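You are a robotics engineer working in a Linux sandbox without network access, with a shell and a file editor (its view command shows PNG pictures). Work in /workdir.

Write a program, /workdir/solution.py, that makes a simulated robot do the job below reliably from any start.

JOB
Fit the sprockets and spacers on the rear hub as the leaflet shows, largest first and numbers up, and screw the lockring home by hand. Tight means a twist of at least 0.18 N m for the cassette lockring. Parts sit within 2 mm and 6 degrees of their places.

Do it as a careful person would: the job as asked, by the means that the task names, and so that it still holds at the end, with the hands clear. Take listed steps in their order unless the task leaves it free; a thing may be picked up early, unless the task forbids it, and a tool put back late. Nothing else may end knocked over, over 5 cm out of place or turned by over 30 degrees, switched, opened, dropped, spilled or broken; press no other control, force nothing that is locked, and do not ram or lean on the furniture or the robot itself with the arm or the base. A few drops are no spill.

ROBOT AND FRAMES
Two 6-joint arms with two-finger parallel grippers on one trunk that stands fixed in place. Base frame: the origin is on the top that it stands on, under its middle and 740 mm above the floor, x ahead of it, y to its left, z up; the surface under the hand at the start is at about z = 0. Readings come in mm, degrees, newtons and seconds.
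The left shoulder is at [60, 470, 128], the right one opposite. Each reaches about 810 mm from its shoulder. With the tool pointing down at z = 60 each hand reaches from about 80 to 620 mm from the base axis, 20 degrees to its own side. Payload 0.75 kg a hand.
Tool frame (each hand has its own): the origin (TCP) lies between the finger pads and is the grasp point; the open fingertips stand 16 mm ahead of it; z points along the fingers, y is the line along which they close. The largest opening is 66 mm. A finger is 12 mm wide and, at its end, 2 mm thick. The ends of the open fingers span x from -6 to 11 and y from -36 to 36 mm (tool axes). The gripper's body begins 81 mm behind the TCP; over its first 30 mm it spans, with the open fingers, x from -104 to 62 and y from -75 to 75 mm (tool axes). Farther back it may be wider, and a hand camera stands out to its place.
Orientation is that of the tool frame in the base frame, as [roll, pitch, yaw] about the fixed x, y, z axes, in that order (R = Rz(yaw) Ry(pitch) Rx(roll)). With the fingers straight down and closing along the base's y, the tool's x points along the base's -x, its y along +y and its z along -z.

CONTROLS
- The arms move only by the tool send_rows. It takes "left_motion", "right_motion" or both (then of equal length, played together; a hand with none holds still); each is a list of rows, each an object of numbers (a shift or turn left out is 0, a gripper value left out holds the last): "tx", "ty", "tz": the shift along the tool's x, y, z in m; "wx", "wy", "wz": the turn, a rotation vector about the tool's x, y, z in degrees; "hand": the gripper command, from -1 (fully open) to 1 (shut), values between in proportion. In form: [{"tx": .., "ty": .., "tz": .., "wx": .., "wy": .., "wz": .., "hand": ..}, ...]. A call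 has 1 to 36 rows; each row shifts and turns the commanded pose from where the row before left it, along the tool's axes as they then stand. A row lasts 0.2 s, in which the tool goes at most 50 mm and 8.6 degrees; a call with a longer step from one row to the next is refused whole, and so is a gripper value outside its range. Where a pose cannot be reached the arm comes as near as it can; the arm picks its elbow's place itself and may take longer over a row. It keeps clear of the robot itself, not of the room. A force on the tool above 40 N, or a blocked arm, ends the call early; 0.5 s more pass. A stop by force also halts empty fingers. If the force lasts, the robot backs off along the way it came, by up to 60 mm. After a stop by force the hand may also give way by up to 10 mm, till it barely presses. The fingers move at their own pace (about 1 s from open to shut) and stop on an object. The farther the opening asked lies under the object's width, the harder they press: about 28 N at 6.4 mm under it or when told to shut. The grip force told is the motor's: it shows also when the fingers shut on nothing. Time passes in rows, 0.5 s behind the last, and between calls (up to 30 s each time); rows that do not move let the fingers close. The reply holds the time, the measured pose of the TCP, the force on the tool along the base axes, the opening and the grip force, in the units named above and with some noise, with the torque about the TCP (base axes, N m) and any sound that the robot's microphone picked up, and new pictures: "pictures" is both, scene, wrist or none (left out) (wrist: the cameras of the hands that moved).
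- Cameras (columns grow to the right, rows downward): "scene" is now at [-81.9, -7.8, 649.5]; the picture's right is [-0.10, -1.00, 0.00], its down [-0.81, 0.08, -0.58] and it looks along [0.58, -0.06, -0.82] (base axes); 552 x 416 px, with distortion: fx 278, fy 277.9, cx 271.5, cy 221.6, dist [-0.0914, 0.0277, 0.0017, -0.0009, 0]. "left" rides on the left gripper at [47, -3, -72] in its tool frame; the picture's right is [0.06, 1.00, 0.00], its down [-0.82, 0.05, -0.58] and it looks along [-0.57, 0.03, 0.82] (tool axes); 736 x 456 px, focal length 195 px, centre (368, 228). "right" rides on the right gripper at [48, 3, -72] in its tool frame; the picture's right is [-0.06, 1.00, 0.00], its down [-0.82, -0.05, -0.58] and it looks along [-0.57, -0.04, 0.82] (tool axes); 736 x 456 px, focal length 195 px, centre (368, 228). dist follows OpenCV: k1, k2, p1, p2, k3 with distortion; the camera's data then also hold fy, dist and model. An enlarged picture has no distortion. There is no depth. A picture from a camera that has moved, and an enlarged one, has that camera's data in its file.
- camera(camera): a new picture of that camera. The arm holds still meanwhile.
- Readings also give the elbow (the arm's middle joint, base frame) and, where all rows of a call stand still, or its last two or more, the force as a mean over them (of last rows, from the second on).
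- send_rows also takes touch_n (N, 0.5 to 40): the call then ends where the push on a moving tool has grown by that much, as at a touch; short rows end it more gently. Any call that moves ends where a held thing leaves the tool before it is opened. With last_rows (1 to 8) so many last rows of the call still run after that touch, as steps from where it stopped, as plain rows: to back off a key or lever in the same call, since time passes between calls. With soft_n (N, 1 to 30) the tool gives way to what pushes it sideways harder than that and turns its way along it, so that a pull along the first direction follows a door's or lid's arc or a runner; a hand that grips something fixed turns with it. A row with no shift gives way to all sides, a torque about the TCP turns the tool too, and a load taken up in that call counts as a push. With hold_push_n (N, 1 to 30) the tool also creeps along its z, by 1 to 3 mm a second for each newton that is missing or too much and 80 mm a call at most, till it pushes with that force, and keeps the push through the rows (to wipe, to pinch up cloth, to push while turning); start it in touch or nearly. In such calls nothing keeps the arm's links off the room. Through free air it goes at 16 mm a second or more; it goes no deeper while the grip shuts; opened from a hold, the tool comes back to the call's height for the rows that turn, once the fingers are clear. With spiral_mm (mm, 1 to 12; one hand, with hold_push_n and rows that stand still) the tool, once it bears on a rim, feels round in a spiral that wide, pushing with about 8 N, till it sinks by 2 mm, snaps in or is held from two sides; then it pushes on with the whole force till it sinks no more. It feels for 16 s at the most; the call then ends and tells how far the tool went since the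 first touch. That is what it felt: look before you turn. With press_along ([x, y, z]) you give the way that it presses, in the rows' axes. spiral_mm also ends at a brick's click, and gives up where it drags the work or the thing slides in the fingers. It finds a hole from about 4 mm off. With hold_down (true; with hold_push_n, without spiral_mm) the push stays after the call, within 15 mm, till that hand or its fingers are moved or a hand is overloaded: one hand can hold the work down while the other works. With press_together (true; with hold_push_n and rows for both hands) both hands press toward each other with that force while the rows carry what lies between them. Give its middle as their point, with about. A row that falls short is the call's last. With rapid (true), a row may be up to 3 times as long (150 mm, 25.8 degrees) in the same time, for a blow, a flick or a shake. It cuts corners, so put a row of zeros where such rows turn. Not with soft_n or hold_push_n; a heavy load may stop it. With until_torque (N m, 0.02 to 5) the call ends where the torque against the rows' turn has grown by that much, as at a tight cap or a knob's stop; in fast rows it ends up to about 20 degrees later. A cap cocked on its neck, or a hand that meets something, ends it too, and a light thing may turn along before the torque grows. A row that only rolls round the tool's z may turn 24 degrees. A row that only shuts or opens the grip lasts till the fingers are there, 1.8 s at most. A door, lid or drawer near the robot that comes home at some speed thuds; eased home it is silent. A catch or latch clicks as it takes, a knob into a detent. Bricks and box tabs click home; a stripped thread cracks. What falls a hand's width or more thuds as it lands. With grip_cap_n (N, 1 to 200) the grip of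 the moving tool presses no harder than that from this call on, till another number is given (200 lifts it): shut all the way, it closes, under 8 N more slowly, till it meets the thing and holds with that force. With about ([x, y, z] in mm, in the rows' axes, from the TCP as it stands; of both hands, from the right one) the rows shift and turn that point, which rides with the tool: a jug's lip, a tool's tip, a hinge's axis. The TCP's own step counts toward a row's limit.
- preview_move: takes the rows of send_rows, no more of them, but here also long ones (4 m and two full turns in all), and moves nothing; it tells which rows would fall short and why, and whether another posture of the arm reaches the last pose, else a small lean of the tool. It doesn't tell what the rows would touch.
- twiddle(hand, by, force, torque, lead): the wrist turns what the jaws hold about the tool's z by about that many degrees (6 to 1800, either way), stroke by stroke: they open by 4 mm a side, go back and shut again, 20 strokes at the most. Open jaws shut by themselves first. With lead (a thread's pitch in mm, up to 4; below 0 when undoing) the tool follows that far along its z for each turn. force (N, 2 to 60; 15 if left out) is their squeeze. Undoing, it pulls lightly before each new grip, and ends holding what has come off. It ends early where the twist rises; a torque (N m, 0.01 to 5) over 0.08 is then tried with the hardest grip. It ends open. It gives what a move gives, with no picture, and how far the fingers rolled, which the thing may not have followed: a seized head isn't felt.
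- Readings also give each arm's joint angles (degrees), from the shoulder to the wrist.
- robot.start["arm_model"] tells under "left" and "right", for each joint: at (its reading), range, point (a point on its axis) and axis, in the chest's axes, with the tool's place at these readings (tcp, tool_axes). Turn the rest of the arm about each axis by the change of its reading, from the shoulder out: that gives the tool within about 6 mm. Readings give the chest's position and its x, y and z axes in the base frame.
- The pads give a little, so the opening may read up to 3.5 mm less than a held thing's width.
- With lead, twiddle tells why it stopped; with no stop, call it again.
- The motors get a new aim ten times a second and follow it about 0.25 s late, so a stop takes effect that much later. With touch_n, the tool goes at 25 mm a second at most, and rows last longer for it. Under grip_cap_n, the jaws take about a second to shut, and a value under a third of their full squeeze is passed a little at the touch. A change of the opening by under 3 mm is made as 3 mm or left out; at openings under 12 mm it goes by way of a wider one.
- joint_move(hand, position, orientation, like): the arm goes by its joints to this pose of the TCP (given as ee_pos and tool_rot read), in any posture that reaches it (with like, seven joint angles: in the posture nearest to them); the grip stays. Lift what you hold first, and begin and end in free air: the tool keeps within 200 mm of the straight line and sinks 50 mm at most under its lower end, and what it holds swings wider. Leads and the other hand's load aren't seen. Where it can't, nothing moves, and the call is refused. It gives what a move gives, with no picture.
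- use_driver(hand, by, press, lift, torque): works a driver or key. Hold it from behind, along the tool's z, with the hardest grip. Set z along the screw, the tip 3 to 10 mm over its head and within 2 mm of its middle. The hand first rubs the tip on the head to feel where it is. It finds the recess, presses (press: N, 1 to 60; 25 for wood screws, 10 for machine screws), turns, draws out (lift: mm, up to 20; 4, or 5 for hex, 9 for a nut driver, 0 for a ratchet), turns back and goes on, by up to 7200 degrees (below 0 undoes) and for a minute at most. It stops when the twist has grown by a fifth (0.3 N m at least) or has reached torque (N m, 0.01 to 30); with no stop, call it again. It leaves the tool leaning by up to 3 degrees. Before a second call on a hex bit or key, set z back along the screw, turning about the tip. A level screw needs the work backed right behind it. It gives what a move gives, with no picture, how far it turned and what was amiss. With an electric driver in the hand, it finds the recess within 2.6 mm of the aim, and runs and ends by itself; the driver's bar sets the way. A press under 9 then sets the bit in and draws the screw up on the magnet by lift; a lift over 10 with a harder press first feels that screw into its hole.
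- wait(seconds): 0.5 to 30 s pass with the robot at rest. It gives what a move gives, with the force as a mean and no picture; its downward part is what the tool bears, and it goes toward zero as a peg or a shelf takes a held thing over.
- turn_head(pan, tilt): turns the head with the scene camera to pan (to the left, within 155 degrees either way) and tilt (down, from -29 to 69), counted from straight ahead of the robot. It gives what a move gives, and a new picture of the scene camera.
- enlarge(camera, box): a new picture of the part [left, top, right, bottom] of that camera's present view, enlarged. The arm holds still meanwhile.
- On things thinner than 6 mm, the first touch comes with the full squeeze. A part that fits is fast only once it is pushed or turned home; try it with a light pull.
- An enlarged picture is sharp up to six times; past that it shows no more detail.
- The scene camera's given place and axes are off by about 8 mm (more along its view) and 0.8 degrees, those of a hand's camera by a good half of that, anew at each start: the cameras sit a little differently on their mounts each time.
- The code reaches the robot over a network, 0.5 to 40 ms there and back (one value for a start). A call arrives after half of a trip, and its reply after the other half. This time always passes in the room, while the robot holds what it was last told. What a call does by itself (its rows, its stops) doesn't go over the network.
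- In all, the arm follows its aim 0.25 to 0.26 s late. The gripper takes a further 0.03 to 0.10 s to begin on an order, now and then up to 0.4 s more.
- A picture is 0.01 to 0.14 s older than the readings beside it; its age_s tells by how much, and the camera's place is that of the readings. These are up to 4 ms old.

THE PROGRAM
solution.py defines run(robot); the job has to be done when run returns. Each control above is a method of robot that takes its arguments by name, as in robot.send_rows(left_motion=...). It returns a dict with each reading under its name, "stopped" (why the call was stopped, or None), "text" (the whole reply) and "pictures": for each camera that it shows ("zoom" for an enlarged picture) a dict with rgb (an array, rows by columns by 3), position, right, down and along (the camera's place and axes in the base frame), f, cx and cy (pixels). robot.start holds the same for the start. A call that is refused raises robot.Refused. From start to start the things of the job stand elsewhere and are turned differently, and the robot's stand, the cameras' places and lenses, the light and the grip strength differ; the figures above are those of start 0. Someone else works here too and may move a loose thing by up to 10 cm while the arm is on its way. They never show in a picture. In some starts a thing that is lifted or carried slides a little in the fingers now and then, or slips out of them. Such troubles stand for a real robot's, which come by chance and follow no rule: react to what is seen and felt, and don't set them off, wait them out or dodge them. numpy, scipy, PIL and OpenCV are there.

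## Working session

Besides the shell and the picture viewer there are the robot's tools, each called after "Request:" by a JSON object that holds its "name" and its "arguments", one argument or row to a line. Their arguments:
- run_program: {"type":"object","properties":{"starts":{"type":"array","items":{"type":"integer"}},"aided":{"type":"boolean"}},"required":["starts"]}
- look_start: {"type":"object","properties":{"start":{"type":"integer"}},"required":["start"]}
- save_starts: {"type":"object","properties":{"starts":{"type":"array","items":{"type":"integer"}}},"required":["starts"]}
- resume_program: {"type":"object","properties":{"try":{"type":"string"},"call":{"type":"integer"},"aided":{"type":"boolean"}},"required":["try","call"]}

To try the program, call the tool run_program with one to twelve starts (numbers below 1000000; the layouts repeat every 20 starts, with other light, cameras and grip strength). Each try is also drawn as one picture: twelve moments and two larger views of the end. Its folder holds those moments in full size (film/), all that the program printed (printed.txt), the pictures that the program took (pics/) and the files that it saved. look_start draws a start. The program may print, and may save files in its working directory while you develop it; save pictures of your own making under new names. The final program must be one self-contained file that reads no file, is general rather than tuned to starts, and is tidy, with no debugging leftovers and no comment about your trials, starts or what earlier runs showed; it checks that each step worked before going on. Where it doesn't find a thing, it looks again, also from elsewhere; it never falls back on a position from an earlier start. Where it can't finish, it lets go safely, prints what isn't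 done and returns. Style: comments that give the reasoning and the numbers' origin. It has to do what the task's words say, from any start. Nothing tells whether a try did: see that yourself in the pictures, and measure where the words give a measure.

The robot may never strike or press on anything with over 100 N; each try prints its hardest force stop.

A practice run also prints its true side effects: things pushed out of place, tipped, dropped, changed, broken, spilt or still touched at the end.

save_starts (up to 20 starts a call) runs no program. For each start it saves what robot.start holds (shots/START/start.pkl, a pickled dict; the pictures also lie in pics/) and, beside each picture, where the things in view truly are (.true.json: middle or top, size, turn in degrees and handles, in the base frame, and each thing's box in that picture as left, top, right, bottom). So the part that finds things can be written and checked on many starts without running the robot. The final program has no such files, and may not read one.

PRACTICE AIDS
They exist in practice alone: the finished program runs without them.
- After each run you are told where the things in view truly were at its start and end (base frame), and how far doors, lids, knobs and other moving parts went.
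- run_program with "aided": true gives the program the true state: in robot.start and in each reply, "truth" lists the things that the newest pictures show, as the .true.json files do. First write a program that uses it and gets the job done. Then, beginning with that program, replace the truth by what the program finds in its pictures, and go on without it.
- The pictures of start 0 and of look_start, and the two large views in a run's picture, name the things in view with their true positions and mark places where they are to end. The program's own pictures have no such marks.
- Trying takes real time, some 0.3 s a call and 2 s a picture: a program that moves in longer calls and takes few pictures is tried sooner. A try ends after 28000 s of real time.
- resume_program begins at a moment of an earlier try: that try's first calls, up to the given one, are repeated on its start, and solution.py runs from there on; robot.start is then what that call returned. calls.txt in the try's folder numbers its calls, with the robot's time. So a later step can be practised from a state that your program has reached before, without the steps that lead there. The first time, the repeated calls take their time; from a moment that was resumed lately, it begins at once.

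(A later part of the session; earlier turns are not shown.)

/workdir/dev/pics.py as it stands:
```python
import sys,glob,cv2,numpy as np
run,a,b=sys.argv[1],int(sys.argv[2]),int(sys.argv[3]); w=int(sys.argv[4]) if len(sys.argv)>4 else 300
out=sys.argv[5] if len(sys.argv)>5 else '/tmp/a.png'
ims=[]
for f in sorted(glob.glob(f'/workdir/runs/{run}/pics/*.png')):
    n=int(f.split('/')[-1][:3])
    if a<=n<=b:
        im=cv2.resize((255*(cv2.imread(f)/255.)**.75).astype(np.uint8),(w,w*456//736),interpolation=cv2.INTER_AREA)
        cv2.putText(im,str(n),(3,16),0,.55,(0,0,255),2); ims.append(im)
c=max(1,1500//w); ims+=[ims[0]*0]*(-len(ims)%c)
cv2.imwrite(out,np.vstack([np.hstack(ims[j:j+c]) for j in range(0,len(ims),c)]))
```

View /workdir/runs/064_start226/film.png

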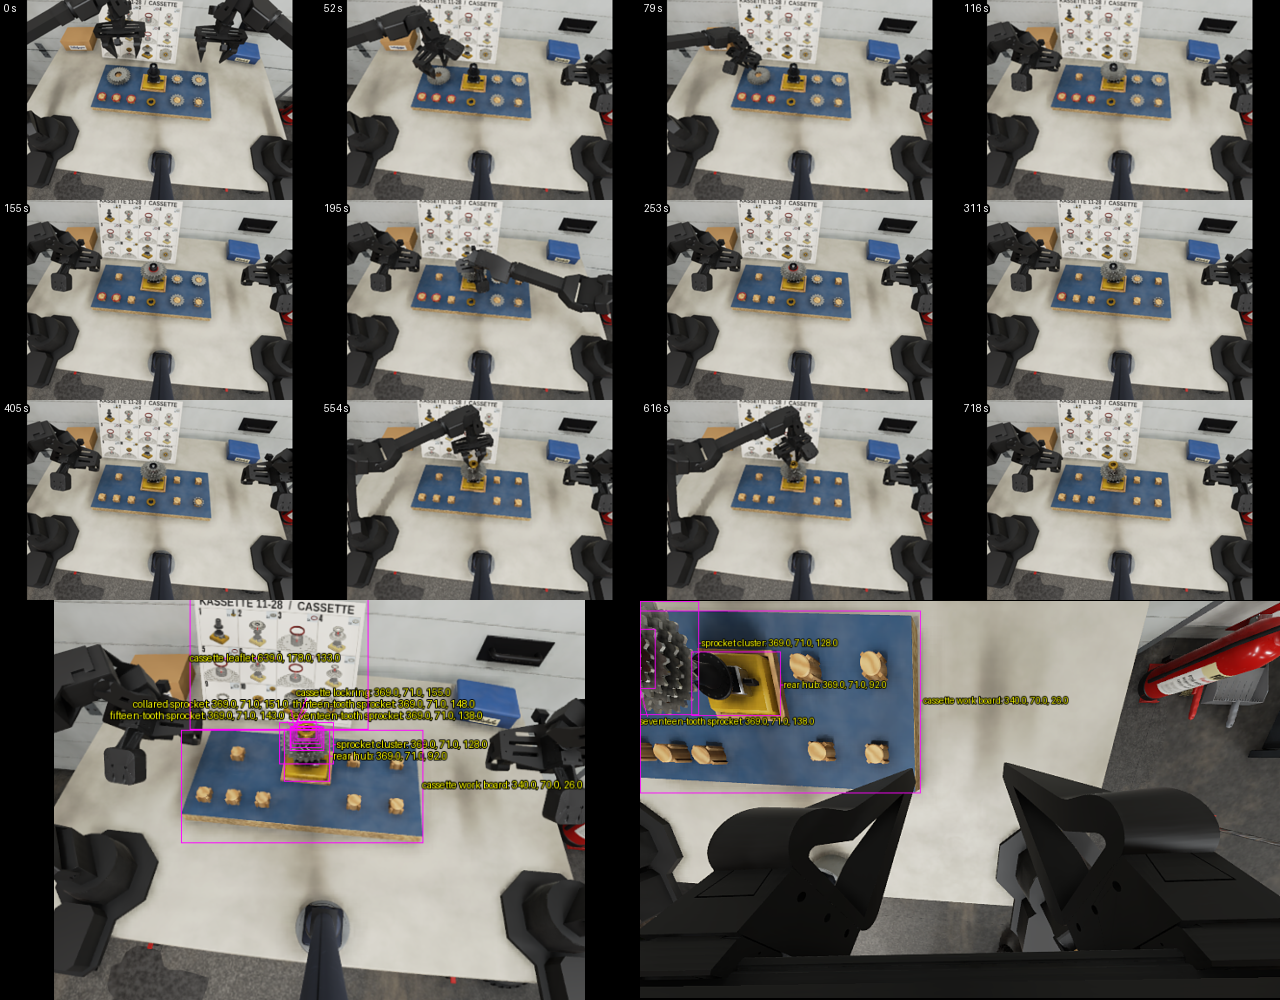

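```bash
cd /workdir && grep -v "send_rows$\|camera$\|enlarge$" runs/064_start226/calls.txt | cut -c1-200; echo; grep -n "camera$" runs/064_start226/calls.txt | cut -d: -f2 | tr '\n' ';'; echo; cat runs/064_start226/printed.txt; ls runs/064_start226/pics/*.png | xargs -n1 basename | tr '\n' ' '
```

```text
4 8.2 s camera;6 11.9 s camera;8 18.2 s camera;10 21.9 s camera;12 29.4 s camera;14 31.9 s camera;16 35.0 s camera;20 42.6 s camera;22 45.9 s camera;24 52.2 s camera;26 55.9 s camera;28 63.4 s camera;30 65.6 s camera;32 68.7 s camera;35 73.6 s camera;63 116.2 s camera;89 155.3 s camera;126 213.1 s camera;153 253.0 s camera;186 311.1 s camera;214 353.8 s camera;245 404.9 s camera;280 467.9 s camera;
Trying again: the left arm was stopped: stopped in row 12 (left hand): the force on the tool passed its limit at 40 N (the readings are from after the stop); the commanded pose is now the measured one.
All parts are fitted.  The lockring stood firm at a twist reading of 0.43 N m.
000_left.png 000_right.png 000_scene.png 005_right.png 007_right.png 010_right.png 012_right.png 015_right.png 017_right.png 020_right.png 025_left.png 027_left.png 030_left.png 032_left.png 035_left.png 037_left.png 040_left.png 043_scene.png 046_zoom.png 054_zoom.png 058_zoom.png 063_zoom.png 069_zoom.png 075_zoom.png 078_scene.png 081_zoom.png 087_zoom.png 091_zoom.png 095_zoom.png 100_zoom.png 106_zoom.png 108_scene.png 111_zoom.png 124_zoom.png 127_zoom.png 132_zoom.png 139_zoom.png 144_zoom.png 147_zoom.png 150_scene.png 153_zoom.png 160_zoom.png 163_zoom.png 167_zoom.png 172_zoom.png 177_zoom.png 180_scene.png 183_zoom.png 191_zoom.png 194_zoom.png 198_zoom.png 209_zoom.png 214_zoom.png 216_scene.png 219_zoom.png 224_zoom.png 227_zoom.png 232_zoom.png 238_zoom.png 244_zoom.png 246_scene.png 249_zoom.png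 255_zoom.png 259_zoom.png 263_zoom.png 272_zoom.png 277_zoom.png 279_scene.png 282_zoom.png 289_zoom.png 292_zoom.png 297_zoom.png 309_zoom.png 314_zoom.png 316_scene.png 319_zoom.png 324_zoom.png 327_zoom.png 331_zoom.png 334_zoom.png 336_zoom.png 341_zoom.png 346_zoom.png 353_zoom.png 362_zoom.png 371_zoom.png 382_zoom.png 388_zoom.png 397_zoom.png 406_zoom.png 413_zoom.png 432_zoom.png 447_zoom.png 
```

```bash
cd /workdir && python3 - <<'EOF'
import glob,cv2,numpy as np
ims=[]
for d in sorted(glob.glob('runs/064_*')):
    f=sorted(glob.glob(d+'/pics/*zoom*.png'))[-1]
    im=cv2.resize((255*(cv2.imread(f)/255.)**.7).astype(np.uint8),(380,235),interpolation=cv2.INTER_AREA)
    cv2.putText(im,d[-3:],(3,18),0,.6,(0,0,255),2); ims.append(im)
ims+=[ims[0]*0]*(-len(ims)%4)
cv2.imwrite('/tmp/a.png',np.vstack([np.hstack(ims[j:j+4]) for j in range(0,len(ims),4)]))
EOF
```

```text
(no output)
```

View /tmp/a.png

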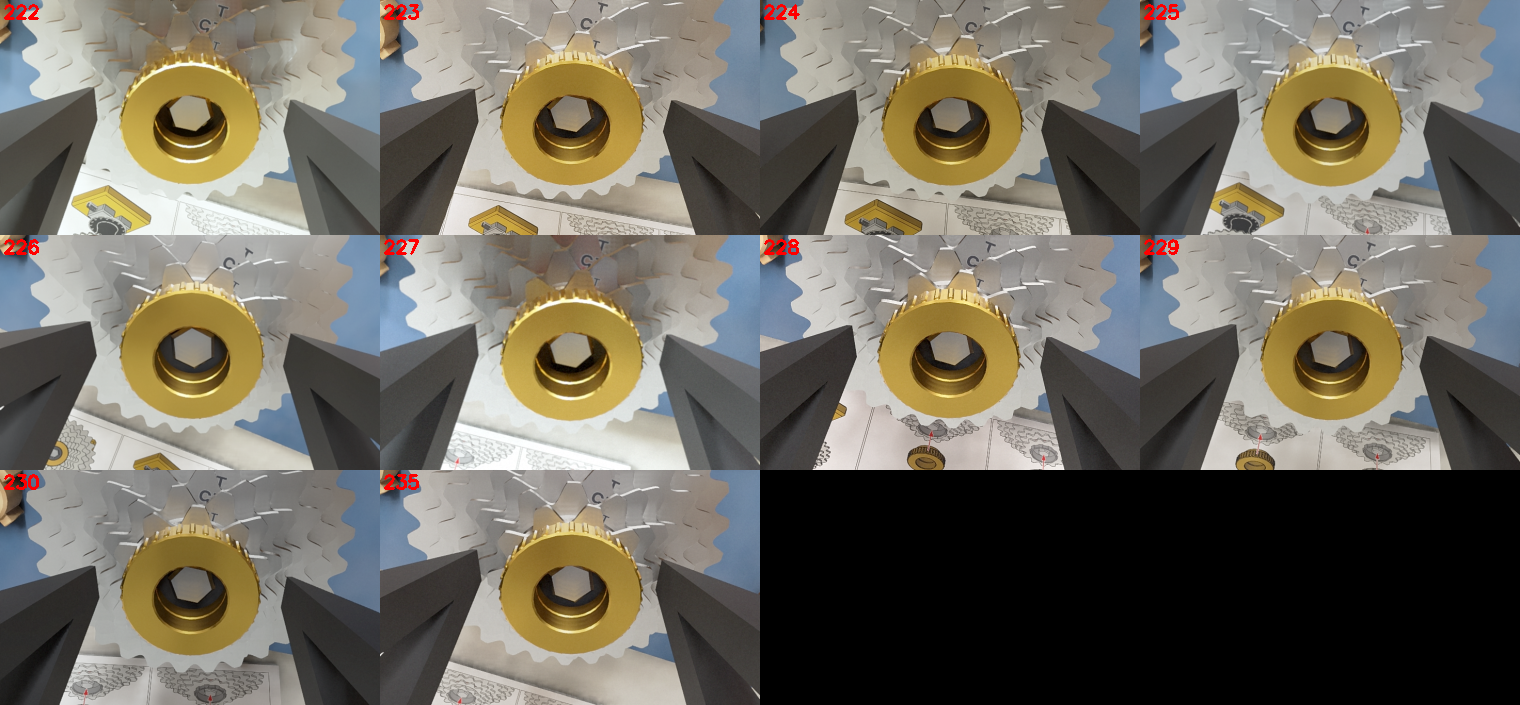

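```bash
cd /workdir && python3 dev/pics.py 064_start226 319 353 375 /tmp/a.png; for d in runs/064_*; do echo -n "$d: "; ls $d/pics/*.png | xargs -n1 basename | awk -F_ '{ if ($2=="scene.png") {printf "%s%s@%s ", (n?"("n") ":""), "S", $1; n=0} else if ($2=="zoom.png") n++ } END {print "("n")"}'; done
```

```text
runs/064_start222: S@000 S@044 (6) S@079 (6) S@112 (7) S@146 (6) S@176 (6) S@209 (6) S@238 (6) S@272 (6) S@302 (21)
runs/064_start223: S@000 S@043 (9) S@095 (6) S@125 (7) S@160 (6) S@189 (6) S@220 (6) S@249 (6) S@277 (9) S@323 (16)
runs/064_start224: S@000 S@044 (6) S@077 (6) S@108 (7) S@148 (6) S@180 (6) S@216 (6) S@244 (6) S@273 (29) S@430 (15)
runs/064_start225: S@000 S@044 (6) S@081 (6) S@111 (7) S@149 (6) S@178 (6) S@209 (6) S@237 (6) S@269 (9) S@312 (15)
runs/064_start226: S@000 S@043 (6) S@078 (6) S@108 (7) S@150 (6) S@180 (6) S@216 (6) S@246 (6) S@279 (6) S@316 (18)
runs/064_start227: S@000 S@044 (6) S@080 (6) S@114 (7) S@151 (6) S@181 (6) S@213 (6) S@242 (12) S@304 (6) S@333 (15)
runs/064_start228: S@000 S@044 (6) S@077 (6) S@111 (7) S@149 (6) S@179 (6) S@210 (6) S@238 (9) S@287 (6) S@318 (15)
runs/064_start229: S@000 S@044 (6) S@080 (6) S@113 (7) S@149 (6) S@179 (6) S@216 (6) S@244 (6) S@277 (6) S@309 (15)
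runs/064_start230: S@000 S@044 (6) S@082 (6) S@114 (7) S@152 (6) S@181 (6) S@212 (6) S@240 (6) S@269 (6) S@299 (22)
runs/064_start235: S@000 S@044 (6) S@085 (6) S@115 (7) S@160 (11) S@214 (6) S@251 (6) S@281 (6) S@310 (6) S@340 (17)
```

View /tmp/a.png

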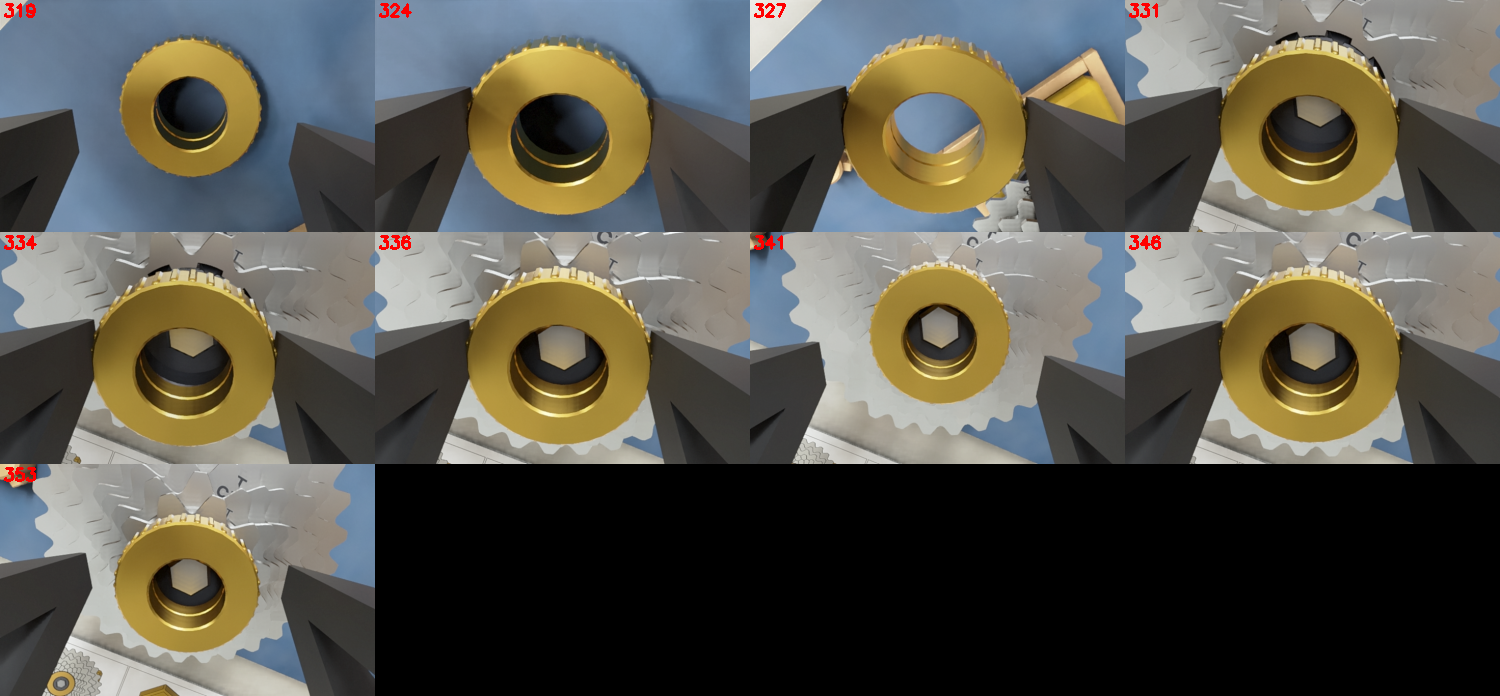

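```bash
cd /workdir && python3 dev/pics.py 064_start224 274 429 250 /tmp/a.png; python3 dev/pics.py 064_start222 303 440 214 /tmp/b1.png; python3 dev/pics.py 064_start230 300 440 214 /tmp/b2.png; python3 dev/pics.py 064_start235 161 213 214 /tmp/b3.png; python3 -c "
import cv2,numpy as np
cv2.imwrite('/tmp/b.png',np.vstack([cv2.imread('/tmp/b%d.png'%i) for i in (1,2,3)]))"
```

```text
(no output)
```

View /tmp/a.png

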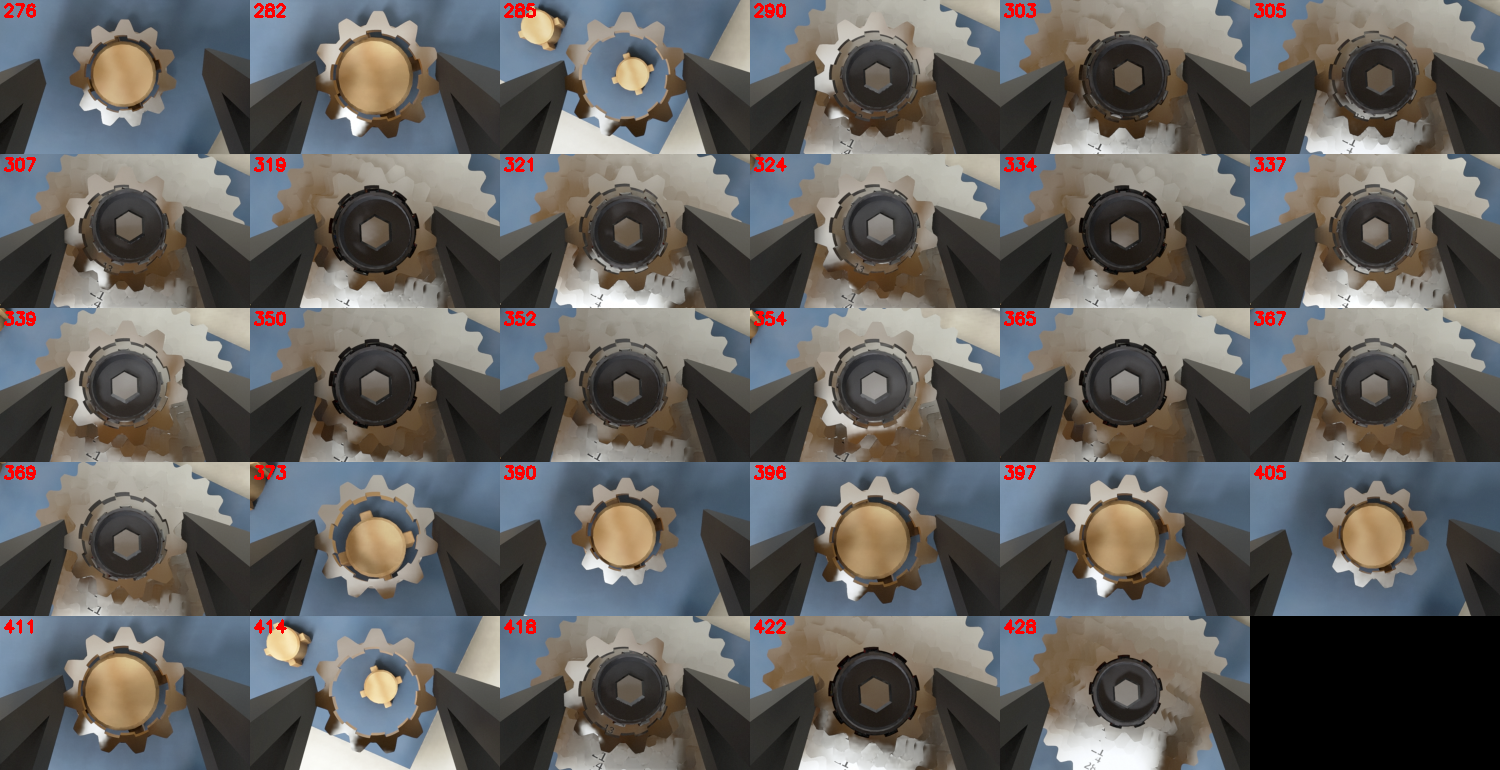

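View /tmp/b.png

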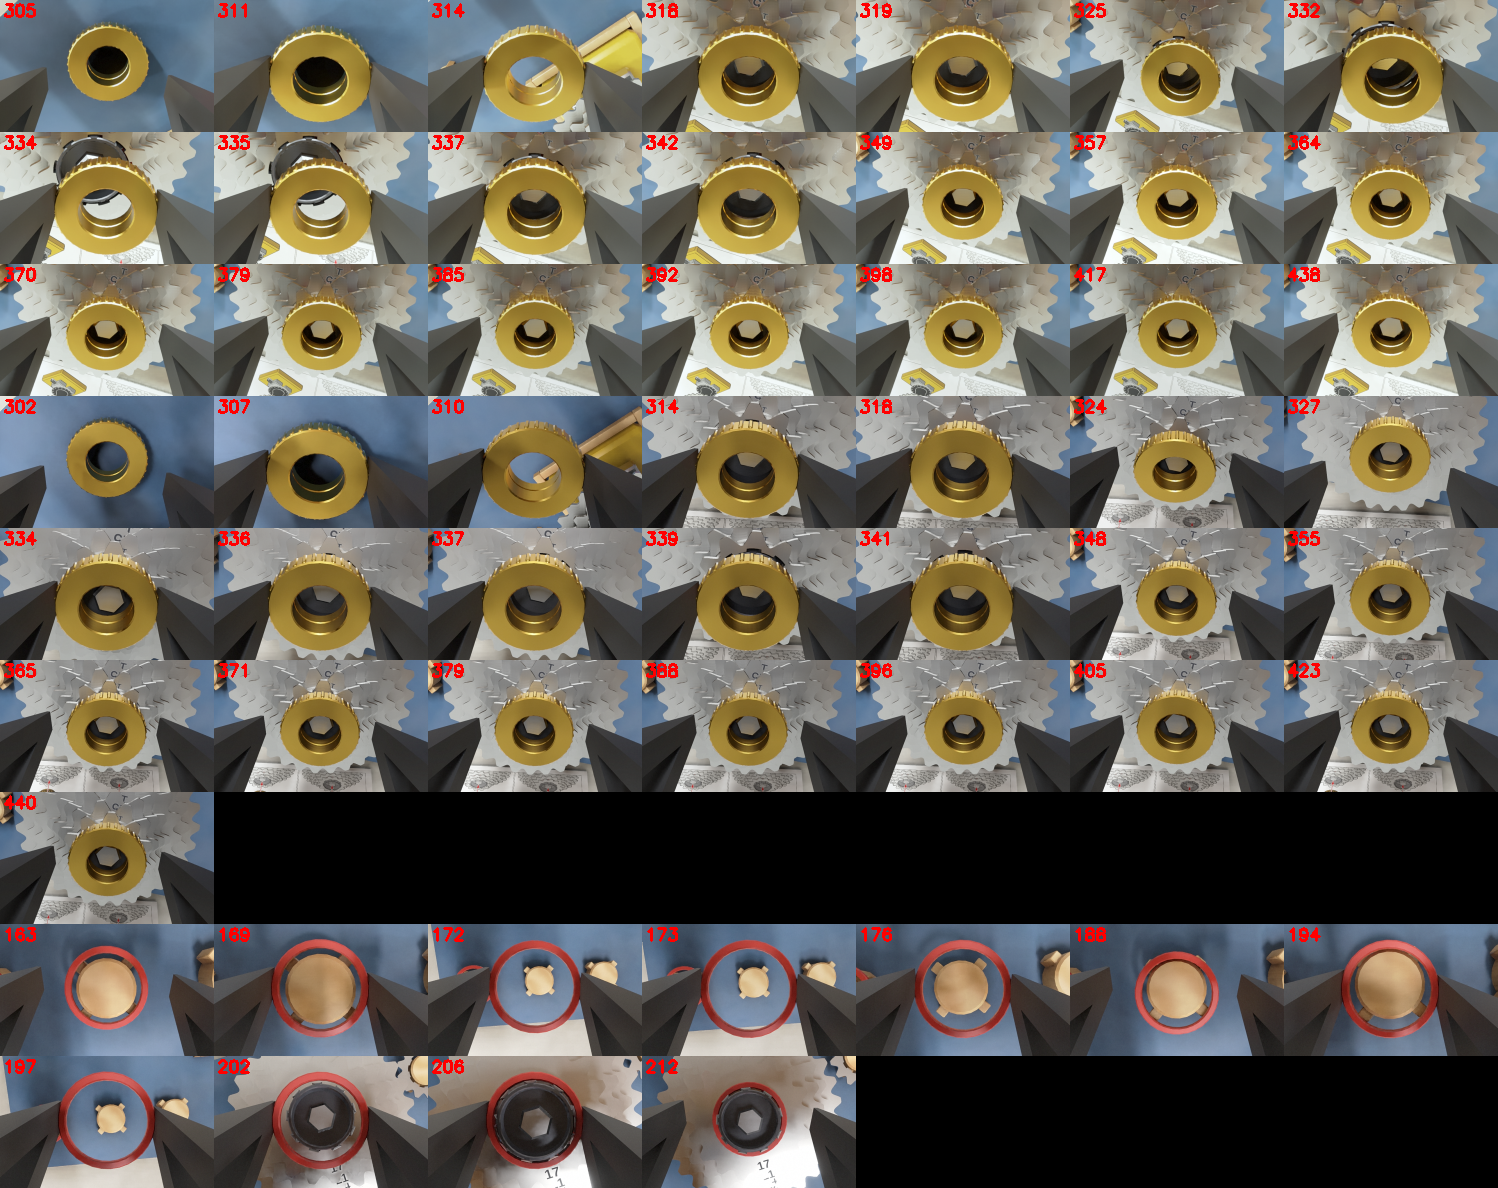

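```bash
cd /workdir && cmp solution.py runs/064_start235/solution.py && echo "identical to the tested file"; grep -n "^import\|^from" solution.py; grep -nE "#.*\b(start [0-9]|starts|trial|earlier|run [0-9]|runs showed|layout|debug|TODO)" solution.py; grep -nE "open\(|pickle|\.load\(|imread|imwrite|truth" solution.py; grep -h "twist reading" runs/064_*/printed.txt | grep -o "0\.[0-9]*" | sort | tr '\n' ' '
```

```text
identical to the tested file
10:import itertools
12:import cv2
13:import numpy as np
14:from scipy.optimize import least_squares
15:from scipy.spatial.transform import Rotation
815:        # The hand starts up to 6 degrees off; each picture narrows that down.
0.39 0.39 0.39 0.40 0.41 0.41 0.43 0.43 0.44 0.46 
```

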